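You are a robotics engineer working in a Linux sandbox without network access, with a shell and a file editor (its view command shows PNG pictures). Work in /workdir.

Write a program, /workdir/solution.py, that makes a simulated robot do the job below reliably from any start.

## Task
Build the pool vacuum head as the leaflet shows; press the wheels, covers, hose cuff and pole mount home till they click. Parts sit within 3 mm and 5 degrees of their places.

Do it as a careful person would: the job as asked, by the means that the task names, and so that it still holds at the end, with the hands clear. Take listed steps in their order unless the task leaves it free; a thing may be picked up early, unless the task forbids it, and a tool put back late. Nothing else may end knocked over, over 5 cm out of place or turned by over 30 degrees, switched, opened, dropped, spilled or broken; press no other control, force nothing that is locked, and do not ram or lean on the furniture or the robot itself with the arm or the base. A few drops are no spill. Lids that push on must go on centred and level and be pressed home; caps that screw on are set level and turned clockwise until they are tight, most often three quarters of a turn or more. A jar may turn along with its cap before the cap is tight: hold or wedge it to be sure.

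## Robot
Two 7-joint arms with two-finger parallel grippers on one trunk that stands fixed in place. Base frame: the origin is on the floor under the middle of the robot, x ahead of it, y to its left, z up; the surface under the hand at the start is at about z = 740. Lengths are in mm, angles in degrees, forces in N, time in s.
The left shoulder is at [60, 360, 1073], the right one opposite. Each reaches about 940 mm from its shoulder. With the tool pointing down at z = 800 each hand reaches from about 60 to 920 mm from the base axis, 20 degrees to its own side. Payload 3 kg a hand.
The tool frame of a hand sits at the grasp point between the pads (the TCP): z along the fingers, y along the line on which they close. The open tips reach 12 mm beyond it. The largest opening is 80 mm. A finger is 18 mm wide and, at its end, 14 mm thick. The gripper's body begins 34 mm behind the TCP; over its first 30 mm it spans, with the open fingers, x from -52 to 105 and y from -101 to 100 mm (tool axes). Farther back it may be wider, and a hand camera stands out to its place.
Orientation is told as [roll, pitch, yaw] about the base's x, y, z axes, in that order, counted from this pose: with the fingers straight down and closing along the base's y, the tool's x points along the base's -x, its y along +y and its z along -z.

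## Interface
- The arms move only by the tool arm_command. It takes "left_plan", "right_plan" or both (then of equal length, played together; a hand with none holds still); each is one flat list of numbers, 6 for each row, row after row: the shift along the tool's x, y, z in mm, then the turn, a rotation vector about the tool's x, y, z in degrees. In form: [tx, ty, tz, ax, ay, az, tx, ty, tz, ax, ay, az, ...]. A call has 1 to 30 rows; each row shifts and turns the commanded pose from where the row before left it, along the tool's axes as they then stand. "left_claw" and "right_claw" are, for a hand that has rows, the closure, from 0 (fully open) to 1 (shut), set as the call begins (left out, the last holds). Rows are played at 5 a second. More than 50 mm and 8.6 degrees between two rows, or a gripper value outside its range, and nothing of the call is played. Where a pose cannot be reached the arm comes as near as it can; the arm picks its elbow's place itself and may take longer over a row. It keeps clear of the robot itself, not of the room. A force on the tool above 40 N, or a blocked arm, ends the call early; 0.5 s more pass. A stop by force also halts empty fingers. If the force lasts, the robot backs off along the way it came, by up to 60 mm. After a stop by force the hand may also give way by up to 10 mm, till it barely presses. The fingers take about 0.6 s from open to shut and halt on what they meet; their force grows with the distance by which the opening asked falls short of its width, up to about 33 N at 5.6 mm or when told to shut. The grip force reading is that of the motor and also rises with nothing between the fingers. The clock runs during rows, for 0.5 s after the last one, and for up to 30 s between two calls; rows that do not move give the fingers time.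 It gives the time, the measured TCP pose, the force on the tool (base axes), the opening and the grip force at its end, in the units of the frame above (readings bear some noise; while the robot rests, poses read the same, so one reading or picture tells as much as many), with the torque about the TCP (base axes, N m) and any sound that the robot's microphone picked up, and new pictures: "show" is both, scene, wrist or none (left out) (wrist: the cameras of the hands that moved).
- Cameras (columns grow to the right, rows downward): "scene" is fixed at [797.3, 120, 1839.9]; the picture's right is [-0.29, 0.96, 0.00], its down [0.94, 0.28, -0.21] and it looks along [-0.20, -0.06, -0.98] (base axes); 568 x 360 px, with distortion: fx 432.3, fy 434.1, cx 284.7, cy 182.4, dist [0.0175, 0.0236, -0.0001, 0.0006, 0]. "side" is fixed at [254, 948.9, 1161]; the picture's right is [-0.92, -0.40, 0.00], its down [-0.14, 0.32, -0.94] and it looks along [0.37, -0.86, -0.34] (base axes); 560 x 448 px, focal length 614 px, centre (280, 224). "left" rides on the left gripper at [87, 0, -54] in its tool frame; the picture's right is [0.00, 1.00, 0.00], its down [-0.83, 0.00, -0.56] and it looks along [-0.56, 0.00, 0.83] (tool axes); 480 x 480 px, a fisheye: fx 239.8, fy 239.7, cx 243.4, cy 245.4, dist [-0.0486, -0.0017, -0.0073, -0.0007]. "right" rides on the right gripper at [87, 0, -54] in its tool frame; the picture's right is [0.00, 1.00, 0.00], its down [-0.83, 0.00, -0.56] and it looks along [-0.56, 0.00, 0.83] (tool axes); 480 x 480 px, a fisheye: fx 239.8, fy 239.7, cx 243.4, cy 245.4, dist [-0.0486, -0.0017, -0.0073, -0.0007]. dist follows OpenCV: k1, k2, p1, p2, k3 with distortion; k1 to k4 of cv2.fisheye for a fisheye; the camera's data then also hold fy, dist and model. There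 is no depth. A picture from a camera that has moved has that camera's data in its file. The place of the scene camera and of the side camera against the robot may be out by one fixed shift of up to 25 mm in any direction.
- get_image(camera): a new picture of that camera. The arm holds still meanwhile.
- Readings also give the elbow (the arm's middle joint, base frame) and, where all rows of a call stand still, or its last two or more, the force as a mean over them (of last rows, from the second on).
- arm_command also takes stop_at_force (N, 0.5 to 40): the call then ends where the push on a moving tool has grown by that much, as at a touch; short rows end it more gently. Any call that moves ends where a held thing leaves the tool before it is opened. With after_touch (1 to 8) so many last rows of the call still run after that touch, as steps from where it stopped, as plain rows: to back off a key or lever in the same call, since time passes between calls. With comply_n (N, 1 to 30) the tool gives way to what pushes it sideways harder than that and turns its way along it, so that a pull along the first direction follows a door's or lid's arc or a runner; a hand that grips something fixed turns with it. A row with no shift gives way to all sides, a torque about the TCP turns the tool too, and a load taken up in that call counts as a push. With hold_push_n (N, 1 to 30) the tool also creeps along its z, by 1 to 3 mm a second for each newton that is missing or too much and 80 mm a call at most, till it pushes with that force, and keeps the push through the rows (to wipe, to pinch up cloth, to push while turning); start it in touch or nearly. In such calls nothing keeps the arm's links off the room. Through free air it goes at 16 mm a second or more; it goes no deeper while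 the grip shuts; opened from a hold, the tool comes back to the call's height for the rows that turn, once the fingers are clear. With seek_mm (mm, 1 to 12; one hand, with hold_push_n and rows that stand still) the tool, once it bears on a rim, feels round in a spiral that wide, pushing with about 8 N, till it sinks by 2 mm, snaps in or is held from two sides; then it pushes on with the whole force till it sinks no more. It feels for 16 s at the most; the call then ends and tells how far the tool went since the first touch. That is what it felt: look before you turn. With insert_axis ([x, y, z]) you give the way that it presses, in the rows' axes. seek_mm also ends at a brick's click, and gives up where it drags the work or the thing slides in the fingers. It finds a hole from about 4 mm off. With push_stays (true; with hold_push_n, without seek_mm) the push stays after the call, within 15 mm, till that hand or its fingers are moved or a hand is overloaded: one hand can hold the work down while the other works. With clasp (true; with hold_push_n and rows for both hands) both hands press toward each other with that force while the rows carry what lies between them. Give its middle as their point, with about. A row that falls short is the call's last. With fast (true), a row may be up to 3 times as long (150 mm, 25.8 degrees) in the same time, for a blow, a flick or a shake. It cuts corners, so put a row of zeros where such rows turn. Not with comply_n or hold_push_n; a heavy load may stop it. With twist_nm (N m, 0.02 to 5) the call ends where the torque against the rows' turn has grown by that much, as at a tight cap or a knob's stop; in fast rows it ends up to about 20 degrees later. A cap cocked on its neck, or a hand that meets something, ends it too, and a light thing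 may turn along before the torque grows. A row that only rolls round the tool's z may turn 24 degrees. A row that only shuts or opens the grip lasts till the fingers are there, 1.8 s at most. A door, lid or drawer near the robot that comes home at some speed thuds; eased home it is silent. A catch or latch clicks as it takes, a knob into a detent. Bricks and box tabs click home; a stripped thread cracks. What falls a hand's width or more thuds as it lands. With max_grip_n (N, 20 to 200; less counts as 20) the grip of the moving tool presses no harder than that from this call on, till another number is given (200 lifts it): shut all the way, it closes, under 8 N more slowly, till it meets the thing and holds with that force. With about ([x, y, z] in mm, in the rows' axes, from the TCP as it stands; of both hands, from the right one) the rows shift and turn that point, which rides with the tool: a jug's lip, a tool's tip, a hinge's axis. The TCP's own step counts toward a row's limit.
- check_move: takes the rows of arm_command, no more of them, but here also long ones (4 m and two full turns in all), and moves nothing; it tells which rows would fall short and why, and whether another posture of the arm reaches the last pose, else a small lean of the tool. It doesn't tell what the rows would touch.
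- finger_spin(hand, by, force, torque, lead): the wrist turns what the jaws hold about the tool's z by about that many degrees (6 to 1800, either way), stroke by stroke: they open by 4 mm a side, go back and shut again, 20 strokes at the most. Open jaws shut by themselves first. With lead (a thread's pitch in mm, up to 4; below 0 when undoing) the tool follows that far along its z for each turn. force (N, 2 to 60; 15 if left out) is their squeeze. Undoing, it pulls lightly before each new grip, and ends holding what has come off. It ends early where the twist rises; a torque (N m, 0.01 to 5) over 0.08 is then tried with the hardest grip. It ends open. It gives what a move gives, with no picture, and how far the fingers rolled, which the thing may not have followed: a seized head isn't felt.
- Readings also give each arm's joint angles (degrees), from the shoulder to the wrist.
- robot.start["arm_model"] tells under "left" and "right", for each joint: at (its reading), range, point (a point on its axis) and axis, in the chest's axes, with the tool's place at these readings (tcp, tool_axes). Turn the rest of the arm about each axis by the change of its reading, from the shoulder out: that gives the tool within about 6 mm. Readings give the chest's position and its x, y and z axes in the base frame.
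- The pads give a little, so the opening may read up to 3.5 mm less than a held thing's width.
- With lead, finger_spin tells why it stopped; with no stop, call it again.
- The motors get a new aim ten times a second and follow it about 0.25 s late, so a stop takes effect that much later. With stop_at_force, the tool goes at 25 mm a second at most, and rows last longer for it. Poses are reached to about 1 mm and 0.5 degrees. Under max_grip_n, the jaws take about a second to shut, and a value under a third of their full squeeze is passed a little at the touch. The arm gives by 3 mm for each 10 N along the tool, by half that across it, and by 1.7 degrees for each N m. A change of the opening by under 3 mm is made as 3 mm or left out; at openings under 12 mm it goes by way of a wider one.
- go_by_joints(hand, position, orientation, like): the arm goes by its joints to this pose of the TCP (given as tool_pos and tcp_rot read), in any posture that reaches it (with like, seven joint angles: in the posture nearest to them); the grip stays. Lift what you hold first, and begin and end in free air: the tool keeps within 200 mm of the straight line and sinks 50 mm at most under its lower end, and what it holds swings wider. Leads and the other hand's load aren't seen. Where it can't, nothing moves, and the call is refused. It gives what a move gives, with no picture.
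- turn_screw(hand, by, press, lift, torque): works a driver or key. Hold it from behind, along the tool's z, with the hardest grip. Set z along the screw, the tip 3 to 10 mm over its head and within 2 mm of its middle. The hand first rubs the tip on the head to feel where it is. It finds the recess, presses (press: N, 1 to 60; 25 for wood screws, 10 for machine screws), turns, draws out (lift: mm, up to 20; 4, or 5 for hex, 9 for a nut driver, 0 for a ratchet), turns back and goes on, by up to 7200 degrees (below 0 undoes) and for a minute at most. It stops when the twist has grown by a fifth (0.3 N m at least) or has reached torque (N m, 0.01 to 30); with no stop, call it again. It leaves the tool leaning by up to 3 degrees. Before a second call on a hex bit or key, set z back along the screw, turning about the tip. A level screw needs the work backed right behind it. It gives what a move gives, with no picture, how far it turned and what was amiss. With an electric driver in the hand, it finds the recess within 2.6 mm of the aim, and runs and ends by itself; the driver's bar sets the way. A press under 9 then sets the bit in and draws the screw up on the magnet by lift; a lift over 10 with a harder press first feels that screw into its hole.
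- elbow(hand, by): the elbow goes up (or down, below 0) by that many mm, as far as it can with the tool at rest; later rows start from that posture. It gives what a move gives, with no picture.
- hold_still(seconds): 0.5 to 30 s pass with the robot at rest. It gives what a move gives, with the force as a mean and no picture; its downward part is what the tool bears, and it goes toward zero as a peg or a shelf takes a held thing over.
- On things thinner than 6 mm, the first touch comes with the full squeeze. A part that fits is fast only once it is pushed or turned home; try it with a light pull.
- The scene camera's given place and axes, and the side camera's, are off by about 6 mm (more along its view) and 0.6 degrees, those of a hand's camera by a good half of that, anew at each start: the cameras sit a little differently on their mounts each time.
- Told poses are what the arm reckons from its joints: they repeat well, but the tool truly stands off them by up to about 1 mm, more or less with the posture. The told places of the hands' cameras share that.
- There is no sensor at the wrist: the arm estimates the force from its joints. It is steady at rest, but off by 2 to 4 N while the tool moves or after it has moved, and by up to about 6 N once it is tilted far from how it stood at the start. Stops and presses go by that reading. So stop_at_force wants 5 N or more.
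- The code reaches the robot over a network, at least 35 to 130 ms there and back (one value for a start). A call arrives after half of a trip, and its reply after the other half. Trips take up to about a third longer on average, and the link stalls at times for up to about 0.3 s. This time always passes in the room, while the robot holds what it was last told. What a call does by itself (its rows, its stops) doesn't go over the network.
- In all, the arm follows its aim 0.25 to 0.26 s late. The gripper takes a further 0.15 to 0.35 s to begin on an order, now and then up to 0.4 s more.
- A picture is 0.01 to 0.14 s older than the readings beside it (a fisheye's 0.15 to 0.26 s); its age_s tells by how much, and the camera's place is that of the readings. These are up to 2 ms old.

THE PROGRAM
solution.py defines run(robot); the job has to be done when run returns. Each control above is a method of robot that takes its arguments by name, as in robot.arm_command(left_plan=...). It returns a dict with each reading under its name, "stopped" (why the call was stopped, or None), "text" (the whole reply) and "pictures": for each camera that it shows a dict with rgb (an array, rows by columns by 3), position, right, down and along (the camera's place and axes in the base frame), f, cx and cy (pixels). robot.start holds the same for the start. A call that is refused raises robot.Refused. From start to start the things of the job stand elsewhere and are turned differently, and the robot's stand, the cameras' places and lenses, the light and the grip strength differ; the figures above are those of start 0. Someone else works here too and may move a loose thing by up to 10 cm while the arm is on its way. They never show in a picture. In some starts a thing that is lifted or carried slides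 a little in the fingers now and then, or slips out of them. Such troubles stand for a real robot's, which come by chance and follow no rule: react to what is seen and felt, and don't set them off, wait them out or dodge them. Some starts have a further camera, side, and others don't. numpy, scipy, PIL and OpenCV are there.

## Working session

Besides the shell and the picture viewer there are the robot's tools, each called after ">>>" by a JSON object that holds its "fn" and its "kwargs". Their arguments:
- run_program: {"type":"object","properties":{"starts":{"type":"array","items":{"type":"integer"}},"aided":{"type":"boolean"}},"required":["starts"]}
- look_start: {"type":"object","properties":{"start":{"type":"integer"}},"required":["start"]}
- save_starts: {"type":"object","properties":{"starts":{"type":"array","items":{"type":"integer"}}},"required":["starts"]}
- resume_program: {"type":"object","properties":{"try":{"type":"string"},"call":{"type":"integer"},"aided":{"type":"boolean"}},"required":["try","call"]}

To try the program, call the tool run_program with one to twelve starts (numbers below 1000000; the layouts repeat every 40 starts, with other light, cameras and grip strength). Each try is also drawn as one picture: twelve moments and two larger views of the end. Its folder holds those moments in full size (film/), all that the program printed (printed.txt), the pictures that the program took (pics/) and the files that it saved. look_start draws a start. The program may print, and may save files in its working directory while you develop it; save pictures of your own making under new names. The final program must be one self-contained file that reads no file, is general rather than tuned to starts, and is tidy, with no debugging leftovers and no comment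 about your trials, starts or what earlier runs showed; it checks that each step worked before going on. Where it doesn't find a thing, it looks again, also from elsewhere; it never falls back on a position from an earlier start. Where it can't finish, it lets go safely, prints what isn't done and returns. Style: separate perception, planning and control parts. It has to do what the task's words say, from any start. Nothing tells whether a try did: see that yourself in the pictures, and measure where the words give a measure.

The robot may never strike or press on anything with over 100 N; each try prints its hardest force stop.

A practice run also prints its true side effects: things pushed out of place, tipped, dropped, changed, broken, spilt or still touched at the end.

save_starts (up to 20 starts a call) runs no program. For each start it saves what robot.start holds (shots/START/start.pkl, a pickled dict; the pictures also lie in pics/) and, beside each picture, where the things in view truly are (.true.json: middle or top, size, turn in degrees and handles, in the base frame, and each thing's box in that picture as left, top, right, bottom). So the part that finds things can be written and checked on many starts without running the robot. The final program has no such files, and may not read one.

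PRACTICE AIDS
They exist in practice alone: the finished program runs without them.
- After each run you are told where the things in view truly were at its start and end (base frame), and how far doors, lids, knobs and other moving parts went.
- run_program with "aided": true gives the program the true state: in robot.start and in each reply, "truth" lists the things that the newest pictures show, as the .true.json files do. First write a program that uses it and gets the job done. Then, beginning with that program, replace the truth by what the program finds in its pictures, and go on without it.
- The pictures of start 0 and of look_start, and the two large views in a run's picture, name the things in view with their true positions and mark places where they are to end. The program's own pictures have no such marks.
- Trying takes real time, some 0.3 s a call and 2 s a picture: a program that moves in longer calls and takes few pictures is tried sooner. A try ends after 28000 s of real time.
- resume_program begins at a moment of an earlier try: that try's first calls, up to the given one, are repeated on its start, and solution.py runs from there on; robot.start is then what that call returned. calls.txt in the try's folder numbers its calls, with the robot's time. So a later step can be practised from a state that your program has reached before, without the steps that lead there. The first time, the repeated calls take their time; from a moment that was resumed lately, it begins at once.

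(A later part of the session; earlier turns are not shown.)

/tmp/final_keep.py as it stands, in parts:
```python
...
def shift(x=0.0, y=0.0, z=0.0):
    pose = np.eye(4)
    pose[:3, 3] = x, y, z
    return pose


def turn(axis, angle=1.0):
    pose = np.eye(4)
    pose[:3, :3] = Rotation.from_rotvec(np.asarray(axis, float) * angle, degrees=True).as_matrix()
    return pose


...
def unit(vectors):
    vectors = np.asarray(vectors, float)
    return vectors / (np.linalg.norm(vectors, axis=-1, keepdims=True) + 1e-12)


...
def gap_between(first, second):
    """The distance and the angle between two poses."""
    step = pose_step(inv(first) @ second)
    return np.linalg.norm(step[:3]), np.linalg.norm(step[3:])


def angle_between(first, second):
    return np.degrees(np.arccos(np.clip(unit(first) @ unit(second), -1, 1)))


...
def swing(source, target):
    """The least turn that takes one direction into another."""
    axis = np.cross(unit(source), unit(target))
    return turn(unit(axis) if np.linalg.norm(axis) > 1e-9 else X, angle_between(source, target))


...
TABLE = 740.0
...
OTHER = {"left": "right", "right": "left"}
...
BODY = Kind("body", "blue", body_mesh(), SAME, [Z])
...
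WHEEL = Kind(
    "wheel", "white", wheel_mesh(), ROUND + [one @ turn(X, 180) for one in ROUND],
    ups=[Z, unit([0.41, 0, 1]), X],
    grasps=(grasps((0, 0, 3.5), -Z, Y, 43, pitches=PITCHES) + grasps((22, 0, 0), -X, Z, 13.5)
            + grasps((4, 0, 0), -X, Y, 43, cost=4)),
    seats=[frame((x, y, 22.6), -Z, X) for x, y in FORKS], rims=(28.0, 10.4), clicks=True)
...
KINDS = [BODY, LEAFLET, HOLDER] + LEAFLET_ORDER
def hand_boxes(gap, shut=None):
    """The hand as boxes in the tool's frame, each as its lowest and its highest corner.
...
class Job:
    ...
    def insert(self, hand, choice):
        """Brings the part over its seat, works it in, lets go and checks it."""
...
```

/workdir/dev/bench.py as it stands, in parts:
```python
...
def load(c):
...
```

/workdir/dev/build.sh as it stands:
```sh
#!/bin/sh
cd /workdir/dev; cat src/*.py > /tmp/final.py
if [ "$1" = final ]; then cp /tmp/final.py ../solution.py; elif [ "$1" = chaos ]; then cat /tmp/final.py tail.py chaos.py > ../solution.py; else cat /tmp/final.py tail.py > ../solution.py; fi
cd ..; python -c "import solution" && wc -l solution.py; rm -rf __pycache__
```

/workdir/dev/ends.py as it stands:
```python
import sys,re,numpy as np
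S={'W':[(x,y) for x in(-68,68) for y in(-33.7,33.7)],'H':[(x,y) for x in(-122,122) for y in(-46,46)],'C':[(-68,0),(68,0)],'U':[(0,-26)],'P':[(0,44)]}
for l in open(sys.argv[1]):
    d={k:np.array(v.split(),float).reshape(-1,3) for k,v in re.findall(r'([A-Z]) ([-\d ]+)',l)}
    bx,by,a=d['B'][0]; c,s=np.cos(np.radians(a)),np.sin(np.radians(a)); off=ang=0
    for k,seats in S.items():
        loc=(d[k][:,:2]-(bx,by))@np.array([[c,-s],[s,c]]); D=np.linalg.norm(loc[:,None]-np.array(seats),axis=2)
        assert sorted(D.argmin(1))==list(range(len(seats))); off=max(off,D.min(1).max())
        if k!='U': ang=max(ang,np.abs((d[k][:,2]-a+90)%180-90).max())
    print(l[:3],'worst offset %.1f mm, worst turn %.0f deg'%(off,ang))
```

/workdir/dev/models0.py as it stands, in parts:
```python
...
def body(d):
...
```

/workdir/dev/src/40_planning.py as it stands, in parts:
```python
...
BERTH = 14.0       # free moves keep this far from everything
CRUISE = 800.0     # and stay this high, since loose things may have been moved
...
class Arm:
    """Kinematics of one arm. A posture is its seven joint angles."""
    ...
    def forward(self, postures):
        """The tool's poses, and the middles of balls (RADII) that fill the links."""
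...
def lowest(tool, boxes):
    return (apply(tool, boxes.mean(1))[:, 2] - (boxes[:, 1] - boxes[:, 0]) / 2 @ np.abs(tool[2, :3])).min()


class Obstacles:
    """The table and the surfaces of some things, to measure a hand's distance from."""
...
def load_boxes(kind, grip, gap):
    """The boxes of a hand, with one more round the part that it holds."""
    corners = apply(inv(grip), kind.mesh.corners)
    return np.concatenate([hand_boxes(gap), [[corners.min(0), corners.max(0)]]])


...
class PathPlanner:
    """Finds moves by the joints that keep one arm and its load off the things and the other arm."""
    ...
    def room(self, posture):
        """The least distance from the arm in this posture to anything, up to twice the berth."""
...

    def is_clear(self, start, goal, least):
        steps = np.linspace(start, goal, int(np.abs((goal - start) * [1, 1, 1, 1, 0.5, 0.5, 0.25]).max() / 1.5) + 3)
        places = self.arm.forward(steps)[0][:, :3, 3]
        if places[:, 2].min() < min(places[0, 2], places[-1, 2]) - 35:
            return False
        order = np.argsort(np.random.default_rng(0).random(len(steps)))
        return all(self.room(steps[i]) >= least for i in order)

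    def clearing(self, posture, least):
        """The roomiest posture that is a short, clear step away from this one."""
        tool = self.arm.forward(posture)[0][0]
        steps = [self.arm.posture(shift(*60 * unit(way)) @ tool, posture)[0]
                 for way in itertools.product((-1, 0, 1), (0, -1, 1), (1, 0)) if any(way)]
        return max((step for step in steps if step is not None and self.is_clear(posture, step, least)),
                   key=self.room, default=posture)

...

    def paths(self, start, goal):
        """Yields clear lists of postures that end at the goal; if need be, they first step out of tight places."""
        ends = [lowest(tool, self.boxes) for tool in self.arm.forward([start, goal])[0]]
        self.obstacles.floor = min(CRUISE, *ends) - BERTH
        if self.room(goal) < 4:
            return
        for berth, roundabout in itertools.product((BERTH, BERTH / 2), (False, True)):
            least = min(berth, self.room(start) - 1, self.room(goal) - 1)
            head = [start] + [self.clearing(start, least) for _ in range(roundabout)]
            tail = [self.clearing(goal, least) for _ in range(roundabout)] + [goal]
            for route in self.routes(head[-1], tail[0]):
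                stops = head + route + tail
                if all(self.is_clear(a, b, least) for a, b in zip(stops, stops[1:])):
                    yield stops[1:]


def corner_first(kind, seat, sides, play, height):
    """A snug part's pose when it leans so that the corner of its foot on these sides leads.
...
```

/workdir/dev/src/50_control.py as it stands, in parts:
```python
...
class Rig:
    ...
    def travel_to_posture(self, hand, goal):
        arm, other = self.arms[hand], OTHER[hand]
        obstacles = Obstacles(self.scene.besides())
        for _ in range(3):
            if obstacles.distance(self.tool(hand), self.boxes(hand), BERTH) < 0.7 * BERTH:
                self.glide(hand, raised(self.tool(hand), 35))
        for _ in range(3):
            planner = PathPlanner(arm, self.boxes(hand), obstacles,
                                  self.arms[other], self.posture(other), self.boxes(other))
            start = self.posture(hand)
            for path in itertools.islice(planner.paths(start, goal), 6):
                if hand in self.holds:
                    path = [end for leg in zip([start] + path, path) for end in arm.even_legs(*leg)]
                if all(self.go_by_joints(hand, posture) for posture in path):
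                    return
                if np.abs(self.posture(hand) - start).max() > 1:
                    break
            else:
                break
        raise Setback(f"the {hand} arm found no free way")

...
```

```bash
cd /workdir; cat > /tmp/ends058.txt <<'E'
332 B 590 54 -90 W 624 -13 -90 556 123 -90 556 -13 -90 624 122 -90 H 637 -67 -89 545 -68 -90 544 176 -89 636 177 91 C 590 122 90 591 -14 90 U 564 54 151 P 634 55 90
333 B 476 99 91 W 509 168 91 440 167 -89 444 31 91 511 32 91 H 433 -24 -89 525 -22 -89 520 222 -88 428 220 92 C 478 31 -89 475 167 91 U 502 100 -103 P 432 98 -89
335 B 513 70 144 W 438 83 -35 549 4 145 478 137 144 588 59 145 H 586 -39 144 387 103 145 639 36 145 441 178 -36 C 569 30 -36 458 109 -36 U 528 91 -13 P 488 34 144
336 B 538 195 -162 W 613 183 18 462 206 -162 592 248 -162 483 142 -162 H 408 201 -162 668 188 18 640 276 18 436 113 -162 C 474 174 18 603 216 -162 U 530 219 63 P 552 153 -162
337 B 657 113 -88 W 693 46 -88 689 182 92 622 179 -88 626 43 -88 H 708 -7 92 699 237 93 616 -10 92 607 233 -88 C 655 181 -88 660 45 -88 U 631 112 136 P 701 115 -88
339 B 575 -56 37 W 608 13 -143 649 -41 37 500 -69 37 541 -123 37 H 449 -93 -142 644 54 -143 700 -19 -143 505 -166 37 C 520 -97 37 629 -15 -143 U 590 -77 -9 P 548 -21 37
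343 B 645 122 -92 W 681 190 -91 608 55 88 676 53 89 614 191 -92 H 687 -1 -92 595 1 -92 602 245 88 694 243 -92 C 647 190 -92 643 54 -92 U 619 123 126 P 689 121 88
346 B 593 26 -92 W 561 95 -92 629 92 -92 557 -41 89 625 -43 88 H 643 146 89 551 149 89 544 -95 89 636 -98 88 C 591 -42 88 595 94 -91 U 567 26 -43 P 637 24 89
348 B 712 -2 -90 W 677 66 90 678 -70 90 745 -69 -90 745 65 -90 H 665 120 -90 666 -124 -90 758 -124 -89 757 120 90 C 712 -70 -90 712 66 -90 U 686 -2 -8 P 756 -2 91
349 B 504 120 -15 W 430 106 165 561 71 -15 579 135 165 447 170 165 H 634 133 165 398 196 -15 375 107 166 610 44 165 C 439 138 -15 570 103 -15 U 498 95 170 P 516 163 -15
E
python3 dev/ends.py /tmp/ends058.txt | tr '\n' ';'; echo; cp -r dev/src /tmp/src_057; sed -n '/^def angle_between/,/^def raised/p;/^def swing/,/^def rectangle/p' solution.py
cd dev; rm -rf src; cp -r /tmp/src_036 src; diff <(cat src/*.py) /tmp/final_keep.py && python3 - <<'E'
p='src/40_planning.py'; s=open(p).read()
def rep(old,new):
    global s
    assert s.count(old)==1,old; s=s.replace(old,new)
rep('''    def is_clear(self, start, goal, least):
        steps = np.linspace(start, goal, int(np.abs((goal - start) * [1, 1, 1, 1, 0.5, 0.5, 0.25]).max() / 1.5) + 3)
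''','''    @staticmethod
    def steps(start, goal):
        return np.linspace(start, goal, int(np.abs((goal - start) * [1, 1, 1, 1, 0.5, 0.5, 0.25]).max() / 1.5) + 3)

    def is_clear(self, start, goal, least):
        steps = self.steps(start, goal)
''')
rep('''    def clearing(self, posture, least):
''','''    def loaded_legs(self, start, goal, least):
        """Halves a clear move till it is clear with a load too, and gives the legs' ends.

        With a load the TCP takes the same way, but the robot tilts the tool straight from its first lean to its last.
        """
        steps = self.steps(start, goal)
        tools = self.arm.forward(steps)[0]
        ups = tools[:, 2, :3]
        for step, tool, up, tilted in zip(steps, tools, ups, unit(np.linspace(ups[0], ups[-1], len(ups)))):
            if angle_between(up, tilted) > 2:
                posture = self.arm.posture(tool @ swing(tilted, up), step)[0]
                if posture is None or self.room(posture) < least:
                    middle = (start + goal) / 2
                    return self.loaded_legs(start, middle, least) + self.loaded_legs(middle, goal, least)
        return [goal]

    def clearing(self, posture, least):
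''')
rep('def paths(self, start, goal):','def paths(self, start, goal, loaded):')
rep('''                stops = head + route + tail
                if all(self.is_clear(a, b, least) for a, b in zip(stops, stops[1:])):
                    yield stops[1:]
''','''                stops = head + route + tail
                legs = list(zip(stops, stops[1:]))
                if all(self.is_clear(*leg, least) for leg in legs):
                    yield ([end for leg in legs for end in self.loaded_legs(*leg, min(least, BERTH / 2))]
                           if loaded else stops[1:])
''')
open(p,'w').write(s)
p='src/50_control.py'; s=open(p).read()
rep('planner.paths(start, goal), 6','planner.paths(start, goal, hand in self.holds), 6')
open(p,'w').write(s)
E
cat src/*.py > /tmp/cand.py; awk 'length>120' /tmp/cand.py | wc -l; cd ..
cat > /tmp/eval_legs.py <<'E'
import pickle,sys,glob,time,collections,numpy as np
sys.path.insert(0,'/tmp')
from cand import *
K={k.name:k for k in KINDS}
class T:
    def __init__(s,k,p): s.kind,s.pose=k,p
# the swing that knocked the body
st=pickle.load(open('shots/260/start.pkl','rb')); A={h:Arm(st['arm_model'][h],st['chest position']) for h in OTHER}
a=np.array([-2.2,24.4,0.2,121.9,7.5,33.5,-4.3]); b=np.array([2.2,48.6,35.0,99.6,97.7,39.4,94.1]); body=shift(644,176,TABLE)@turn(Z,-90)
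th=[T(BODY,body)]+[T(WHEEL,body@p) for p in WHEEL.seats if np.linalg.norm((body@p)[:2,3]-(598,298))>10]
pp=PathPlanner(A['left'],np.concatenate([hand_boxes(42.4),[[[-16,-21,-17],[16,21,26]]]]),Obstacles(th),A['right'],A['right'].parked,hand_boxes(55))
print('260:',[round((q-a)[6]/(b-a)[6],2) for q in next(pp.paths(a,b,True))])
# the tilt model against the stops
for arm,a,b,m in pickle.load(open('/tmp/allstops.pkl','rb'))[-1:]:
    J=arm.forward(np.linspace(a,b,101))[0]; M=arm.forward(m)[0][0]; k=np.linalg.norm(J[:,:3,3]-M[:3,3],axis=1).argmin()
    print('model vs real',np.round(gap_between(J[k]@swing(unit(np.linspace(J[0,2,:3],J[-1,2,:3],101))[k],J[k,2,:3]),M),1))
n=collections.Counter(); files=sorted(glob.glob('runs/03*/log.pkl'))[-20:]; tmax=0
for f in files:
    Lg=[]
    with open(f,'rb') as h:
        try:
            while True: Lg.append(pickle.load(h))
        except Exception: pass
    s0=Lg[0][2]; arms={h:Arm(s0['arm_model'][h],s0['chest position']) for h in OTHER}; prev=s0
    for e in Lg[1:]:
        if not isinstance(e[2],dict): continue
        if e[0]=='go_by_joints' and e[1]['hand'] in e[3]['holds']:
            h=e[1]['hand']; o=OTHER[h]; held=[t for t in e[3]['things'] if t[1]=='held']
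            if held:
                ob=Obstacles([T(K[t[0]],t[2]) for t in e[3]['things'] if t[1] in('loose','seated') and t[2] is not None])
                bx=load_boxes(K[held[0][0]],e[3]['holds'][h][0],prev[h+'_finger_gap'])
                pp=PathPlanner(arms[h],bx,ob,arms[o],np.array(prev[o+'_joint angles']),hand_boxes(prev[o+'_finger_gap']))
                a,b=np.array(prev[h+'_joint angles']),np.array(e[1]['like'])
                ob.floor=min(CRUISE,*[lowest(t,bx) for t in arms[h].forward([a,b])[0]])-BERTH
                t=time.process_time(); L=pp.loaded_legs(a,b,min(BERTH/2,pp.room(a)-1,pp.room(b)-1)); tmax=max(tmax,time.process_time()-t)
                n['moves']+=1; n['legs']+=len(L); n['cut']+=len(L)>1
        if 'left_joint angles' in e[2]: prev=e[2]
print({k:round(v/len(files),1) for k,v in n.items()},'slowest %.2f s'%tmax)
E
python3 /tmp/eval_legs.py; md5sum solution.py
```

```text
332 worst offset 1.4 mm, worst turn 1 deg;333 worst offset 1.3 mm, worst turn 1 deg;335 worst offset 1.7 mm, worst turn 1 deg;336 worst offset 1.0 mm, worst turn 0 deg;337 worst offset 1.3 mm, worst turn 1 deg;339 worst offset 1.6 mm, worst turn 1 deg;343 worst offset 1.4 mm, worst turn 1 deg;346 worst offset 1.4 mm, worst turn 1 deg;348 worst offset 1.3 mm, worst turn 1 deg;349 worst offset 1.2 mm, worst turn 1 deg;
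def angle_between(first, second):
    return np.degrees(np.arccos(np.clip(unit(first) @ unit(second), -1, 1)))


def raised(pose, height):
def swing(source, target):
    """The least turn that takes one direction into another."""
    axis = np.cross(unit(source), unit(target))
    return turn(unit(axis) if np.linalg.norm(axis) > 1e-9 else X, angle_between(source, target))


def rectangle(half_x, half_y, z=0.0, radius=0.0):
0
260: [np.float64(0.5), np.float64(1.0)]
model vs real [1.8 0.6]
{'moves': 27.6, 'legs': 27.6, 'cut': 0.0} slowest 0.15 s
5d8fd1483ffe367a7a8480014bd41b49  solution.py
```

```bash
cd /workdir; sed -n '/    def besides/,/    def free_seats/p' /tmp/cand.py; sed -i "s#sorted(glob.glob('runs/03\*/log.pkl'))\[-20:\]#sorted(glob.glob('runs/0[23]*/log.pkl'))[-70:]#; s#round(v/len(files),1)#v#" /tmp/eval_legs.py; python3 /tmp/eval_legs.py | tail -1; dev/build.sh final; diff /tmp/final_keep.py solution.py; md5sum solution.py; cp solution.py /tmp/final_059.py; rm -rf /tmp/src_059; cp -r dev/src /tmp/src_059
```

```text
    def besides(self, thing=None):
        """All that stands on the table but this thing, as far as its place is known."""
        return [other for other in self.among("loose", "seated", "lost")
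                if other is not thing and other.pose is not None]

    def free_seats(self, kind):
{'moves': 2351, 'legs': 2376, 'cut': 22} slowest 0.26 s
2208 solution.py
1518a1519,1522
>     @staticmethod
>     def steps(start, goal):
>         return np.linspace(start, goal, int(np.abs((goal - start) * [1, 1, 1, 1, 0.5, 0.5, 0.25]).max() / 1.5) + 3)
> 
1520c1524
<         steps = np.linspace(start, goal, int(np.abs((goal - start) * [1, 1, 1, 1, 0.5, 0.5, 0.25]).max() / 1.5) + 3)
---
>         steps = self.steps(start, goal)
1526a1531,1546
>     def loaded_legs(self, start, goal, least):
>         """Halves a clear move till it is clear with a load too, and gives the legs' ends.
> 
>         With a load the TCP takes the same way, but the robot tilts the tool straight from its first lean to its last.
>         """
>         steps = self.steps(start, goal)
>         tools = self.arm.forward(steps)[0]
>         ups = tools[:, 2, :3]
>         for step, tool, up, tilted in zip(steps, tools, ups, unit(np.linspace(ups[0], ups[-1], len(ups)))):
>             if angle_between(up, tilted) > 2:
>                 posture = self.arm.posture(tool @ swing(tilted, up), step)[0]
>                 if posture is None or self.room(posture) < least:
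>                     middle = (start + goal) / 2
>                     return self.loaded_legs(start, middle, least) + self.loaded_legs(middle, goal, least)
>         return [goal]
> 
1546c1566
<     def paths(self, start, goal):
---
>     def paths(self, start, goal, loaded):
1558,1559c1578,1581
<                 if all(self.is_clear(a, b, least) for a, b in zip(stops, stops[1:])):
<                     yield stops[1:]
---
>                 legs = list(zip(stops, stops[1:]))
>                 if all(self.is_clear(*leg, least) for leg in legs):
>                     yield ([end for leg in legs for end in self.loaded_legs(*leg, min(least, BERTH / 2))]
>                            if loaded else stops[1:])
1750c1772
<             for path in itertools.islice(planner.paths(start, goal), 6):
---
>             for path in itertools.islice(planner.paths(start, goal, hand in self.holds), 6):
81d05962dcd93992eb0a894a104f30ea  solution.py
```

>>> {"fn": "run_program", "kwargs": {"starts": [340,351,352,354,357,358,361,364,367,369], "aided": false}}

```text
start 340: the program ran to its end; ended at 1109 s after 492 calls; force stops 0; side effects: none; picture: runs/059_start340/film.png
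truly, at the start (base frame, mm): vacuum head body middle [642.0, 176.0, 755.0], turned -90.0 degrees; ballast weight middle [711.0, -151.0, 748.0], turned 39.0 degrees; ballast weight middle [505.0, 21.0, 748.0], turned -106.0 degrees; ballast weight middle [702.0, -44.0, 748.0], turned -102.0 degrees; ballast weight middle [530.0, 172.0, 748.0], turned -9.0 degrees; wheel middle [701.0, 547.0, 754.0], turned -34.0 degrees; wheel middle [638.0, 375.0, 768.0], turned -176.0 degrees; wheel middle [513.0, 524.0, 754.0], turned 163.0 degrees; wheel middle [428.0, 252.0, 754.0], turned 30.0 degrees; weight cover middle [737.0, -231.0, 750.0], turned -86.0 degrees; weight cover middle [771.0, -353.0, 750.0], turned -76.0 degrees; hose cuff middle [775.0, 217.0, 761.0], turned -179.0 degrees; pole mount middle [826.0, 435.0, 754.0], turned -47.0 degrees; wheel holder middle [637.0, 411.0, 758.0], turned -89.0 degrees
truly, at the end (base frame, mm): vacuum head body middle [647.0, 178.0, 755.0], turned -89.0 degrees; ballast weight middle [614.0, 110.0, 761.0], turned 91.0 degrees; ballast weight middle [612.0, 245.0, 761.0], turned 91.0 degrees; ballast weight middle [681.0, 246.0, 761.0], turned 91.0 degrees; ballast weight middle [683.0, 110.0, 761.0], turned -89.0 degrees; wheel middle [695.0, 57.0, 763.0], turned -89.0 degrees; wheel middle [600.0, 299.0, 763.0], turned 91.0 degrees; wheel middle [603.0, 55.0, 763.0], turned 91.0 degrees; wheel middle [692.0, 301.0, 763.0], turned 91.0 degrees; weight cover middle [646.0, 246.0, 763.0], turned 91.0 degrees; weight cover middle [648.0, 110.0, 763.0], turned 91.0 degrees; hose cuff middle [621.0, 178.0, 783.0], turned 84.0 degrees; pole mount middle [691.0, 179.0, 803.0], turned -89.0 degrees; wheel holder middle [637.0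, 411.0, 758.0], turned -89.0 degrees
Setback: the pole mount would not go in.
Setback: the pole mount would not go in.
Setback: the pole mount would not go in.
Setback: the pole mount slipped out of the fingers.
The vacuum head is built.

start 351: the program ran to its end; ended at 940 s after 412 calls; force stops 0; side effects: none; picture: runs/059_start351/film.png
truly, at the start (base frame, mm): vacuum head body middle [651.0, 90.0, 755.0], turned 84.0 degrees; ballast weight middle [484.0, -192.0, 748.0], turned -115.0 degrees; ballast weight middle [509.0, 124.0, 748.0], turned -87.0 degrees; ballast weight middle [804.0, -14.0, 748.0], turned -149.0 degrees; ballast weight middle [481.0, -68.0, 748.0], turned -106.0 degrees; wheel middle [819.0, 510.0, 754.0], turned 44.0 degrees; wheel middle [449.0, 374.0, 754.0], turned -72.0 degrees; wheel middle [745.0, 515.0, 754.0], turned 151.0 degrees; wheel middle [438.0, 290.0, 754.0], turned 179.0 degrees; weight cover middle [697.0, -182.0, 750.0], turned 64.0 degrees; weight cover middle [588.0, -309.0, 750.0], turned -137.0 degrees; hose cuff middle [813.0, 127.0, 761.0], turned 93.0 degrees; pole mount middle [618.0, 527.0, 754.0], turned 65.0 degrees; wheel holder middle [640.0, 405.0, 758.0], turned -90.0 degrees
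truly, at the end (base frame, mm): vacuum head body middle [652.0, 88.0, 755.0], turned 84.0 degrees; ballast weight middle [677.0, 18.0, 761.0], turned 84.0 degrees; ballast weight middle [693.0, 152.0, 761.0], turned 84.0 degrees; ballast weight middle [611.0, 24.0, 761.0], turned 84.0 degrees; ballast weight middle [626.0, 159.0, 761.0], turned -96.0 degrees; wheel middle [592.0, -28.0, 763.0], turned 84.0 degrees; wheel middle [619.0, 215.0, 763.0], turned 84.0 degrees; wheel middle [684.0, -38.0, 763.0], turned -96.0 degrees; wheel middle [711.0, 205.0, 763.0], turned 84.0 degrees; weight cover middle [659.0, 156.0, 763.0], turned -96.0 degrees; weight cover middle [644.0, 21.0, 763.0], turned -96.0 degrees; hose cuff middle [677.0, 86.0, 783.0], turned 85.0 degrees; pole mount middle [608.0, 93.0, 803.0], turned -96.0 degrees; wheel holder middle [640.0, 405.0, 758.0], turned -90.0 degrees
Setback: the cover is no longer where it was.
The vacuum head is built.

start 352: the program ran to its end; ended at 912 s after 404 calls; force stops 0; side effects: none; picture: runs/059_start352/film.png
truly, at the start (base frame, mm): vacuum head body middle [539.0, 106.0, 755.0], turned 149.0 degrees; ballast weight middle [615.0, -353.0, 748.0], turned -118.0 degrees; ballast weight middle [572.0, -140.0, 748.0], turned 93.0 degrees; ballast weight middle [550.0, -81.0, 748.0], turned 58.0 degrees; ballast weight middle [705.0, -166.0, 748.0], turned -61.0 degrees; wheel middle [772.0, 487.0, 754.0], turned -126.0 degrees; wheel middle [404.0, 442.0, 754.0], turned 166.0 degrees; wheel middle [445.0, 313.0, 754.0], turned -150.0 degrees; wheel middle [870.0, 287.0, 754.0], turned 139.0 degrees; weight cover middle [656.0, -239.0, 750.0], turned 75.0 degrees;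 weight cover middle [464.0, -336.0, 750.0], turned 2.0 degrees; hose cuff middle [780.0, 396.0, 761.0], turned -149.0 degrees; pole mount middle [669.0, 522.0, 754.0], turned -158.0 degrees; wheel holder middle [590.0, 355.0, 758.0], turned -90.0 degrees; leaflet middle [908.0, 16.0, 873.0], turned -83.0 degrees
truly, at the end (base frame, mm): vacuum head body middle [542.0, 106.0, 755.0], turned 149.0 degrees; ballast weight middle [584.0, 43.0, 761.0], turned -31.0 degrees; ballast weight middle [467.0, 112.0, 761.0], turned -31.0 degrees; ballast weight middle [502.0, 169.0, 761.0], turned -31.0 degrees; ballast weight middle [618.0, 100.0, 761.0], turned -31.0 degrees; wheel middle [623.0, 4.0, 763.0], turned 149.0 degrees; wheel middle [414.0, 129.0, 763.0], turned 149.0 degrees; wheel middle [671.0, 83.0, 763.0], turned 149.0 degrees; wheel middle [461.0, 208.0, 763.0], turned 149.0 degrees; weight cover middle [601.0, 71.0, 763.0], turned -31.0 degrees; weight cover middle [484.0, 141.0, 763.0], turned 149.0 degrees; hose cuff middle [556.0, 128.0, 783.0], turned 92.0 degrees; pole mount middle [520.0, 68.0, 803.0], turned 149.0 degrees; wheel holder middle [590.0, 355.0, 758.0], turned -90.0 degrees
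The vacuum head is built.

start 354: the program ran to its end; ended at 956 s after 445 calls; force stops 0; side effects: none; picture: runs/059_start354/film.png
truly, at the start (base frame, mm): vacuum head body middle [610.0, -50.0, 755.0], turned -90.0 degrees; ballast weight middle [436.0, -396.0, 748.0], turned -144.0 degrees; ballast weight middle [429.0, -40.0, 748.0], turned 52.0 degrees; ballast weight middle [548.0, -264.0, 748.0], turned 22.0 degrees; ballast weight middle [730.0, 67.0, 748.0], turned -170.0 degrees; wheel middle [463.0, 103.0, 754.0], turned 49.0 degrees; wheel middle [747.0, 158.0, 754.0], turned -94.0 degrees; wheel middle [475.0, 229.0, 754.0], turned 171.0 degrees; wheel middle [786.0, 243.0, 754.0], turned -77.0 degrees; weight cover middle [663.0, -265.0, 750.0], turned -96.0 degrees; weight cover middle [714.0, -359.0, 750.0], turned 97.0 degrees; hose cuff middle [755.0, -54.0, 761.0], turned -66.0 degrees; pole mount middle [680.0, 364.0, 754.0], turned 138.0 degrees; wheel holder middle [590.0, 205.0, 758.0], turned -90.0 degrees
truly, at the end (base frame, mm): vacuum head body middle [610.0, -50.0, 755.0], turned -90.0 degrees; ballast weight middle [576.0, 18.0, 761.0], turned -90.0 degrees; ballast weight middle [577.0, -118.0, 761.0], turned 90.0 degrees; ballast weight middle [644.0, -118.0, 761.0], turned 90.0 degrees; ballast weight middle [643.0, 17.0, 761.0], turned 90.0 degrees; wheel middle [656.0, 72.0, 763.0], turned 91.0 degrees; wheel middle [564.0, -172.0, 763.0], turned 91.0 degrees; wheel middle [564.0, 72.0, 763.0], turned -90.0 degrees; wheel middle [656.0, -172.0, 763.0], turned 90.0 degrees; weight cover middle [610.0, 18.0, 763.0], turned 90.0 degrees; weight cover middle [610.0, -118.0, 763.0],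 turned 90.0 degrees; hose cuff middle [584.0, -50.0, 783.0], turned 29.0 degrees; pole mount middle [654.0, -50.0, 803.0], turned -90.0 degrees
Setback: the wheel slipped out of the fingers.
Setback: the weight slipped out of the fingers.
The vacuum head is built.

start 357: the program ran to its end; ended at 896 s after 412 calls; force stops 0; side effects: none; picture: runs/059_start357/film.png
truly, at the start (base frame, mm): vacuum head body middle [610.0, 50.0, 755.0], turned -90.0 degrees; ballast weight middle [465.0, 85.0, 748.0], turned 102.0 degrees; ballast weight middle [337.0, -164.0, 748.0], turned -12.0 degrees; ballast weight middle [682.0, -222.0, 748.0], turned 175.0 degrees; ballast weight middle [666.0, -143.0, 748.0], turned -73.0 degrees; wheel middle [723.0, 456.0, 754.0], turned 15.0 degrees; wheel middle [652.0, 253.0, 754.0], turned -151.0 degrees; wheel middle [727.0, 244.0, 754.0], turned 90.0 degrees; wheel middle [745.0, -24.0, 754.0], turned -32.0 degrees; weight cover middle [437.0, -178.0, 750.0], turned 121.0 degrees; weight cover middle [571.0, -390.0, 750.0], turned -70.0 degrees; hose cuff middle [679.0, 382.0, 761.0], turned -18.0 degrees; pole mount middle [584.0, 411.0, 754.0], turned 12.0 degrees; wheel holder middle [498.0, 352.0, 758.0], turned -124.0 degrees
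truly, at the end (base frame, mm): vacuum head body middle [612.0, 53.0, 755.0], turned -89.0 degrees; ballast weight middle [645.0, 121.0, 761.0], turned 91.0 degrees; ballast weight middle [578.0, 120.0, 761.0], turned -89.0 degrees; ballast weight middle [646.0, -15.0, 761.0], turned 91.0 degrees; ballast weight middle [579.0, -16.0, 761.0], turned -90.0 degrees; wheel middle [659.0, -69.0, 763.0], turned -89.0 degrees; wheel middle [565.0, 174.0, 763.0], turned -89.0 degrees; wheel middle [567.0, -70.0, 763.0], turned -89.0 degrees; wheel middle [657.0, 175.0, 763.0], turned 91.0 degrees; weight cover middle [611.0, 121.0, 763.0], turned -89.0 degrees; weight cover middle [613.0, -15.0, 763.0], turned 91.0 degrees; hose cuff middle [586.0, 52.0, 783.0], turned 111.0 degrees; pole mount middle [656.0, 53.0, 803.0], turned -89.0 degrees; wheel holder middle [498.0, 352.0, 758.0], turned -124.0 degrees
The vacuum head is built.

start 358: the program ran to its end; ended at 950 s after 425 calls; force stops 0; side effects: none; picture: runs/059_start358/film.png
truly, at the start (base frame, mm): vacuum head body middle [482.0, -39.0, 755.0], turned -176.0 degrees; ballast weight middle [611.0, 121.0, 748.0], turned 72.0 degrees; ballast weight middle [712.0, -50.0, 748.0], turned 150.0 degrees; ballast weight middle [642.0, -225.0, 748.0], turned 119.0 degrees; ballast weight middle [626.0, -499.0, 748.0], turned -130.0 degrees; wheel middle [690.0, 362.0, 754.0], turned -13.0 degrees; wheel middle [782.0, 437.0, 754.0], turned 123.0 degrees; wheel middle [743.0, 122.0, 754.0], turned -179.0 degrees; wheel middle [507.0, 363.0, 754.0], turned 82.0 degrees; weight cover middle [503.0, -372.0, 750.0], turned -104.0 degrees; weight cover middle [659.0, -356.0, 750.0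], turned -37.0 degrees; hose cuff middle [460.0, 186.0, 761.0], turned 82.0 degrees; pole mount middle [806.0, 262.0, 754.0], turned 74.0 degrees; wheel holder middle [590.0, 255.0, 758.0], turned -90.0 degrees
truly, at the end (base frame, mm): vacuum head body middle [489.0, -37.0, 755.0], turned -176.0 degrees; ballast weight middle [553.0, 1.0, 761.0], turned -176.0 degrees; ballast weight middle [423.0, -75.0, 761.0], turned -175.0 degrees; ballast weight middle [559.0, -65.0, 761.0], turned -175.0 degrees; ballast weight middle [418.0, -8.0, 761.0], turned 4.0 degrees; wheel middle [607.0, 18.0, 763.0], turned -176.0 degrees; wheel middle [364.0, -1.0, 763.0], turned -176.0 degrees; wheel middle [371.0, -93.0, 763.0], turned -175.0 degrees; wheel middle [614.0, -74.0, 763.0], turned -176.0 degrees; weight cover middle [557.0, -32.0, 763.0], turned 4.0 degrees; weight cover middle [421.0, -43.0, 763.0], turned 4.0 degrees; hose cuff middle [487.0, -11.0, 783.0], turned 169.0 degrees; pole mount middle [492.0, -81.0, 803.0], turned -176.0 degrees
Setback: the pole mount slipped out of the fingers.
The vacuum head is built.

start 361: the program ran to its end; ended at 1099 s after 489 calls; force stops 0; side effects: none; picture: runs/059_start361/film.png
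truly, at the start (base frame, mm): vacuum head body middle [611.0, 71.0, 755.0], turned -92.0 degrees; ballast weight middle [516.0, -213.0, 748.0], turned 12.0 degrees; ballast weight middle [693.0, -324.0, 748.0], turned -30.0 degrees; ballast weight middle [646.0, -230.0, 748.0], turned 24.0 degrees; ballast weight middle [755.0, 76.0, 748.0], turned 35.0 degrees; wheel middle [719.0, 312.0, 754.0], turned 175.0 degrees; wheel middle [789.0, 506.0, 754.0], turned -124.0 degrees; wheel middle [699.0, 389.0, 754.0], turned 142.0 degrees; wheel middle [475.0, 164.0, 754.0], turned 169.0 degrees; weight cover middle [442.0, 50.0, 750.0], turned -155.0 degrees; weight cover middle [474.0, -313.0, 750.0], turned -61.0 degrees; hose cuff middle [828.0, 363.0, 761.0], turned 20.0 degrees; pole mount middle [409.0, 470.0, 754.0], turned 152.0 degrees; wheel holder middle [590.0, 355.0, 758.0], turned -90.0 degrees; leaflet middle [945.0, 65.0, 873.0], turned -83.0 degrees
truly, at the end (base frame, mm): vacuum head body middle [617.0, 71.0, 755.0], turned -92.0 degrees; ballast weight middle [584.0, 140.0, 761.0], turned -92.0 degrees; ballast weight middle [648.0, 2.0, 761.0], turned 88.0 degrees; ballast weight middle [580.0, 4.0, 761.0], turned 88.0 degrees; ballast weight middle [653.0, 137.0, 761.0], turned 88.0 degrees; wheel middle [567.0, -50.0, 763.0], turned 88.0 degrees; wheel middle [574.0, 194.0, 763.0], turned -92.0 degrees; wheel middle [659.0, -53.0, 763.0], turned 88.0 degrees; wheel middle [666.0, 191.0, 763.0], turned 89.0 degrees; weight cover middle [619.0, 139.0, 763.0], turned 88.0 degrees; weight cover middle [614.0, 3.0, 763.0], turned -92.0 degrees; hose cuff middle [591.0, 72.0, 783.0], turned -24.0 degrees; pole mount middle [661.0, 69.0, 803.0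], turned 88.0 degrees; wheel holder middle [590.0, 355.0, 758.0], turned -90.0 degrees
Setback: the wheel slipped out of the fingers.
Setback: the weight slipped out of the fingers.
Setback: the hose cuff slipped out of the fingers.
Setback: the hose cuff slipped out of the fingers.
The vacuum head is built.

start 364: the program ran to its end; ended at 940 s after 439 calls; force stops 0; side effects: none; picture: runs/059_start364/film.png
truly, at the start (base frame, mm): vacuum head body middle [660.0, 100.0, 755.0], turned -90.0 degrees; ballast weight middle [792.0, -129.0, 748.0], turned 6.0 degrees; ballast weight middle [623.0, -141.0, 748.0], turned 60.0 degrees; ballast weight middle [746.0, -263.0, 748.0], turned 120.0 degrees; ballast weight middle [831.0, -227.0, 748.0], turned -93.0 degrees; wheel middle [530.0, 62.0, 754.0], turned 59.0 degrees; wheel middle [508.0, 348.0, 754.0], turned -124.0 degrees; wheel middle [521.0, 213.0, 754.0], turned 66.0 degrees; wheel middle [804.0, 128.0, 754.0], turned 66.0 degrees; weight cover middle [528.0, -376.0, 750.0], turned 38.0 degrees; weight cover middle [496.0, -97.0, 750.0], turned -144.0 degrees; hose cuff middle [916.0, 391.0, 761.0], turned -84.0 degrees; pole mount middle [823.0, 289.0, 754.0], turned 169.0 degrees; wheel holder middle [640.0, 355.0, 758.0], turned -90.0 degrees
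truly, at the end (base frame, mm): vacuum head body middle [665.0, 93.0, 755.0], turned -90.0 degrees; ballast weight middle [630.0, 26.0, 761.0], turned -90.0 degrees; ballast weight middle [699.0, 162.0, 761.0], turned 90.0 degrees; ballast weight middle [698.0, 26.0, 761.0], turned 90.0 degrees; ballast weight middle [630.0, 162.0, 761.0], turned 90.0 degrees; wheel middle [710.0, 215.0, 763.0], turned 90.0 degrees; wheel middle [711.0, -29.0, 763.0], turned 90.0 degrees; wheel middle [619.0, -29.0, 763.0], turned -90.0 degrees; wheel middle [618.0, 215.0, 763.0], turned -90.0 degrees; weight cover middle [665.0, 25.0, 763.0], turned -90.0 degrees; weight cover middle [664.0, 161.0, 763.0], turned -90.0 degrees; hose cuff middle [639.0, 93.0, 783.0], turned 45.0 degrees; pole mount middle [709.0, 93.0, 803.0], turned 90.0 degrees
Setback: the wheel can't be brought to its seat as it is.
The vacuum head is built.

start 367: the program ran to its end; ended at 1047 s after 483 calls; force stops 0; side effects: none; picture: runs/059_start367/film.png
truly, at the start (base frame, mm): vacuum head body middle [597.0, 14.0, 755.0], turned -87.0 degrees; ballast weight middle [381.0, -222.0, 748.0], turned -47.0 degrees; ballast weight middle [463.0, -14.0, 748.0], turned -155.0 degrees; ballast weight middle [753.0, 4.0, 748.0], turned 67.0 degrees; ballast weight middle [768.0, -138.0, 748.0], turned 66.0 degrees; wheel middle [747.0, 82.0, 754.0], turned -45.0 degrees; wheel middle [460.0, 369.0, 754.0], turned -163.0 degrees; wheel middle [742.0, 172.0, 754.0], turned -108.0 degrees; wheel middle [581.0, 443.0, 754.0], turned 117.0 degrees; weight cover middle [564.0, -240.0, 750.0], turned 66.0 degrees; weight cover middle [528.0, -338.0, 750.0], turned 73.0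 degrees; hose cuff middle [444.0, 184.0, 761.0], turned 166.0 degrees; pole mount middle [823.0, 319.0, 754.0], turned -34.0 degrees; wheel holder middle [590.0, 305.0, 758.0], turned -90.0 degrees; leaflet middle [941.0, -20.0, 873.0], turned -96.0 degrees
truly, at the end (base frame, mm): vacuum head body middle [596.0, 15.0, 755.0], turned -87.0 degrees; ballast weight middle [559.0, 81.0, 761.0], turned -87.0 degrees; ballast weight middle [565.0, -54.0, 761.0], turned -87.0 degrees; ballast weight middle [625.0, 84.0, 761.0], turned -87.0 degrees; ballast weight middle [632.0, -50.0, 761.0], turned 93.0 degrees; wheel middle [635.0, 140.0, 763.0], turned 93.0 degrees; wheel middle [543.0, 135.0, 763.0], turned -87.0 degrees; wheel middle [556.0, -109.0, 763.0], turned -86.0 degrees; wheel middle [648.0, -104.0, 763.0], turned -87.0 degrees; weight cover middle [592.0, 83.0, 763.0], turned -87.0 degrees; weight cover middle [599.0, -53.0, 763.0], turned -87.0 degrees; hose cuff middle [570.0, 14.0, 783.0], turned 3.0 degrees; pole mount middle [640.0, 18.0, 803.0], turned 94.0 degrees; wheel holder middle [590.0, 305.0, 758.0], turned -90.0 degrees
Setback: the weight slipped out of the fingers.
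The vacuum head is built.

start 369: the program ran to its end; ended at 872 s after 396 calls; force stops 0; side effects: none; picture: runs/059_start369/film.png
truly, at the start (base frame, mm): vacuum head body middle [431.0, 166.0, 755.0], turned -178.0 degrees; ballast weight middle [634.0, 102.0, 748.0], turned -168.0 degrees; ballast weight middle [726.0, 62.0, 748.0], turned -57.0 degrees; ballast weight middle [730.0, 149.0, 748.0], turned 79.0 degrees; ballast weight middle [645.0, -88.0, 748.0], turned -16.0 degrees; wheel middle [770.0, 378.0, 754.0], turned -38.0 degrees; wheel middle [578.0, 536.0, 754.0], turned -3.0 degrees; wheel middle [668.0, 283.0, 754.0], turned 140.0 degrees; wheel middle [739.0, 242.0, 754.0], turned -151.0 degrees; weight cover middle [483.0, -30.0, 750.0], turned -165.0 degrees; weight cover middle [494.0, -226.0, 750.0], turned 66.0 degrees; hose cuff middle [431.0, 391.0, 761.0], turned 176.0 degrees; pole mount middle [740.0, 483.0, 754.0], turned -164.0 degrees; leaflet middle [907.0, 111.0, 873.0], turned -94.0 degrees; wheel holder middle [590.0, 405.0, 758.0], turned -90.0 degrees
truly, at the end (base frame, mm): vacuum head body middle [438.0, 169.0, 755.0], turned -177.0 degrees; ballast weight middle [507.0, 137.0, 761.0], turned -178.0 degrees; ballast weight middle [368.0, 200.0, 761.0], turned 2.0 degrees; ballast weight middle [503.0, 205.0, 761.0], turned 3.0 degrees; ballast weight middle [371.0, 133.0, 761.0], turned 2.0 degrees; wheel middle [562.0, 128.0, 763.0], turned -178.0 degrees; wheel middle [314.0, 209.0, 763.0], turned -177.0 degrees; wheel middle [558.0, 220.0, 763.0], turned -178.0 degrees; wheel middle [318.0, 117.0, 763.0], turned -178.0 degrees; weight cover middle [506.0, 172.0, 763.0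], turned -177.0 degrees; weight cover middle [370.0, 166.0, 763.0], turned -177.0 degrees; hose cuff middle [437.0, 195.0, 783.0], turned 151.0 degrees; pole mount middle [440.0, 125.0, 803.0], turned -178.0 degrees; wheel holder middle [590.0, 405.0, 758.0], turned -90.0 degrees
The vacuum head is built.
```

```bash
cd /workdir; cat > /tmp/ends059.txt <<'E'
340 B 647 178 -89 W 614 110 91 612 245 91 681 246 91 683 110 -89 H 695 57 -89 600 299 91 603 55 91 692 301 91 C 646 246 91 648 110 91 U 621 178 84 P 691 179 -89
351 B 652 88 84 W 677 18 84 693 152 84 611 24 84 626 159 -96 H 592 -28 84 619 215 84 684 -38 -96 711 205 84 C 659 156 -96 644 21 -96 U 677 86 85 P 608 93 -96
352 B 542 106 149 W 584 43 -31 467 112 -31 502 169 -31 618 100 -31 H 623 4 149 414 129 149 671 83 149 461 208 149 C 601 71 -31 484 141 149 U 556 128 92 P 520 68 149
354 B 610 -50 -90 W 576 18 -90 577 -118 90 644 -118 90 643 17 90 H 656 72 91 564 -172 91 564 72 -90 656 -172 90 C 610 18 90 610 -118 90 U 584 -50 29 P 654 -50 -90
357 B 612 53 -89 W 645 121 91 578 120 -89 646 -15 91 579 -16 -90 H 659 -69 -89 565 174 -89 567 -70 -89 657 175 91 C 611 121 -89 613 -15 91 U 586 52 111 P 656 53 -89
358 B 489 -37 -176 W 553 1 -176 423 -75 -175 559 -65 -175 418 -8 4 H 607 18 -176 364 -1 -176 371 -93 -175 614 -74 -176 C 557 -32 4 421 -43 4 U 487 -11 169 P 492 -81 -176
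361 B 617 71 -92 W 584 140 -92 648 2 88 580 4 88 653 137 88 H 567 -50 88 574 194 -92 659 -53 88 666 191 89 C 619 139 88 614 3 -92 U 591 72 -24 P 661 69 88
364 B 665 93 -90 W 630 26 -90 699 162 90 698 26 90 630 162 90 H 710 215 90 711 -29 90 619 -29 -90 618 215 -90 C 665 25 -90 664 161 -90 U 639 93 45 P 709 93 90
367 B 596 15 -87 W 559 81 -87 565 -54 -87 625 84 -87 632 -50 93 H 635 140 93 543 135 -87 556 -109 -86 648 -104 -87 C 592 83 -87 599 -53 -87 U 570 14 3 P 640 18 94
369 B 438 169 -177 W 507 137 -178 368 200 2 503 205 3 371 133 2 H 562 128 -178 314 209 -177 558 220 -178 318 117 -178 C 506 172 -177 370 166 -177 U 437 195 151 P 440 125 -178
E
python3 dev/ends.py /tmp/ends059.txt | tr '\n' ';'; echo; md5sum solution.py
```

```text
340 worst offset 1.6 mm, worst turn 0 deg;351 worst offset 1.8 mm, worst turn 0 deg;352 worst offset 1.4 mm, worst turn 0 deg;354 worst offset 1.2 mm, worst turn 1 deg;357 worst offset 1.4 mm, worst turn 1 deg;358 worst offset 1.7 mm, worst turn 1 deg;361 worst offset 1.7 mm, worst turn 1 deg;364 worst offset 1.6 mm, worst turn 0 deg;367 worst offset 1.7 mm, worst turn 1 deg;369 worst offset 2.0 mm, worst turn 1 deg;
81d05962dcd93992eb0a894a104f30ea  solution.py
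```

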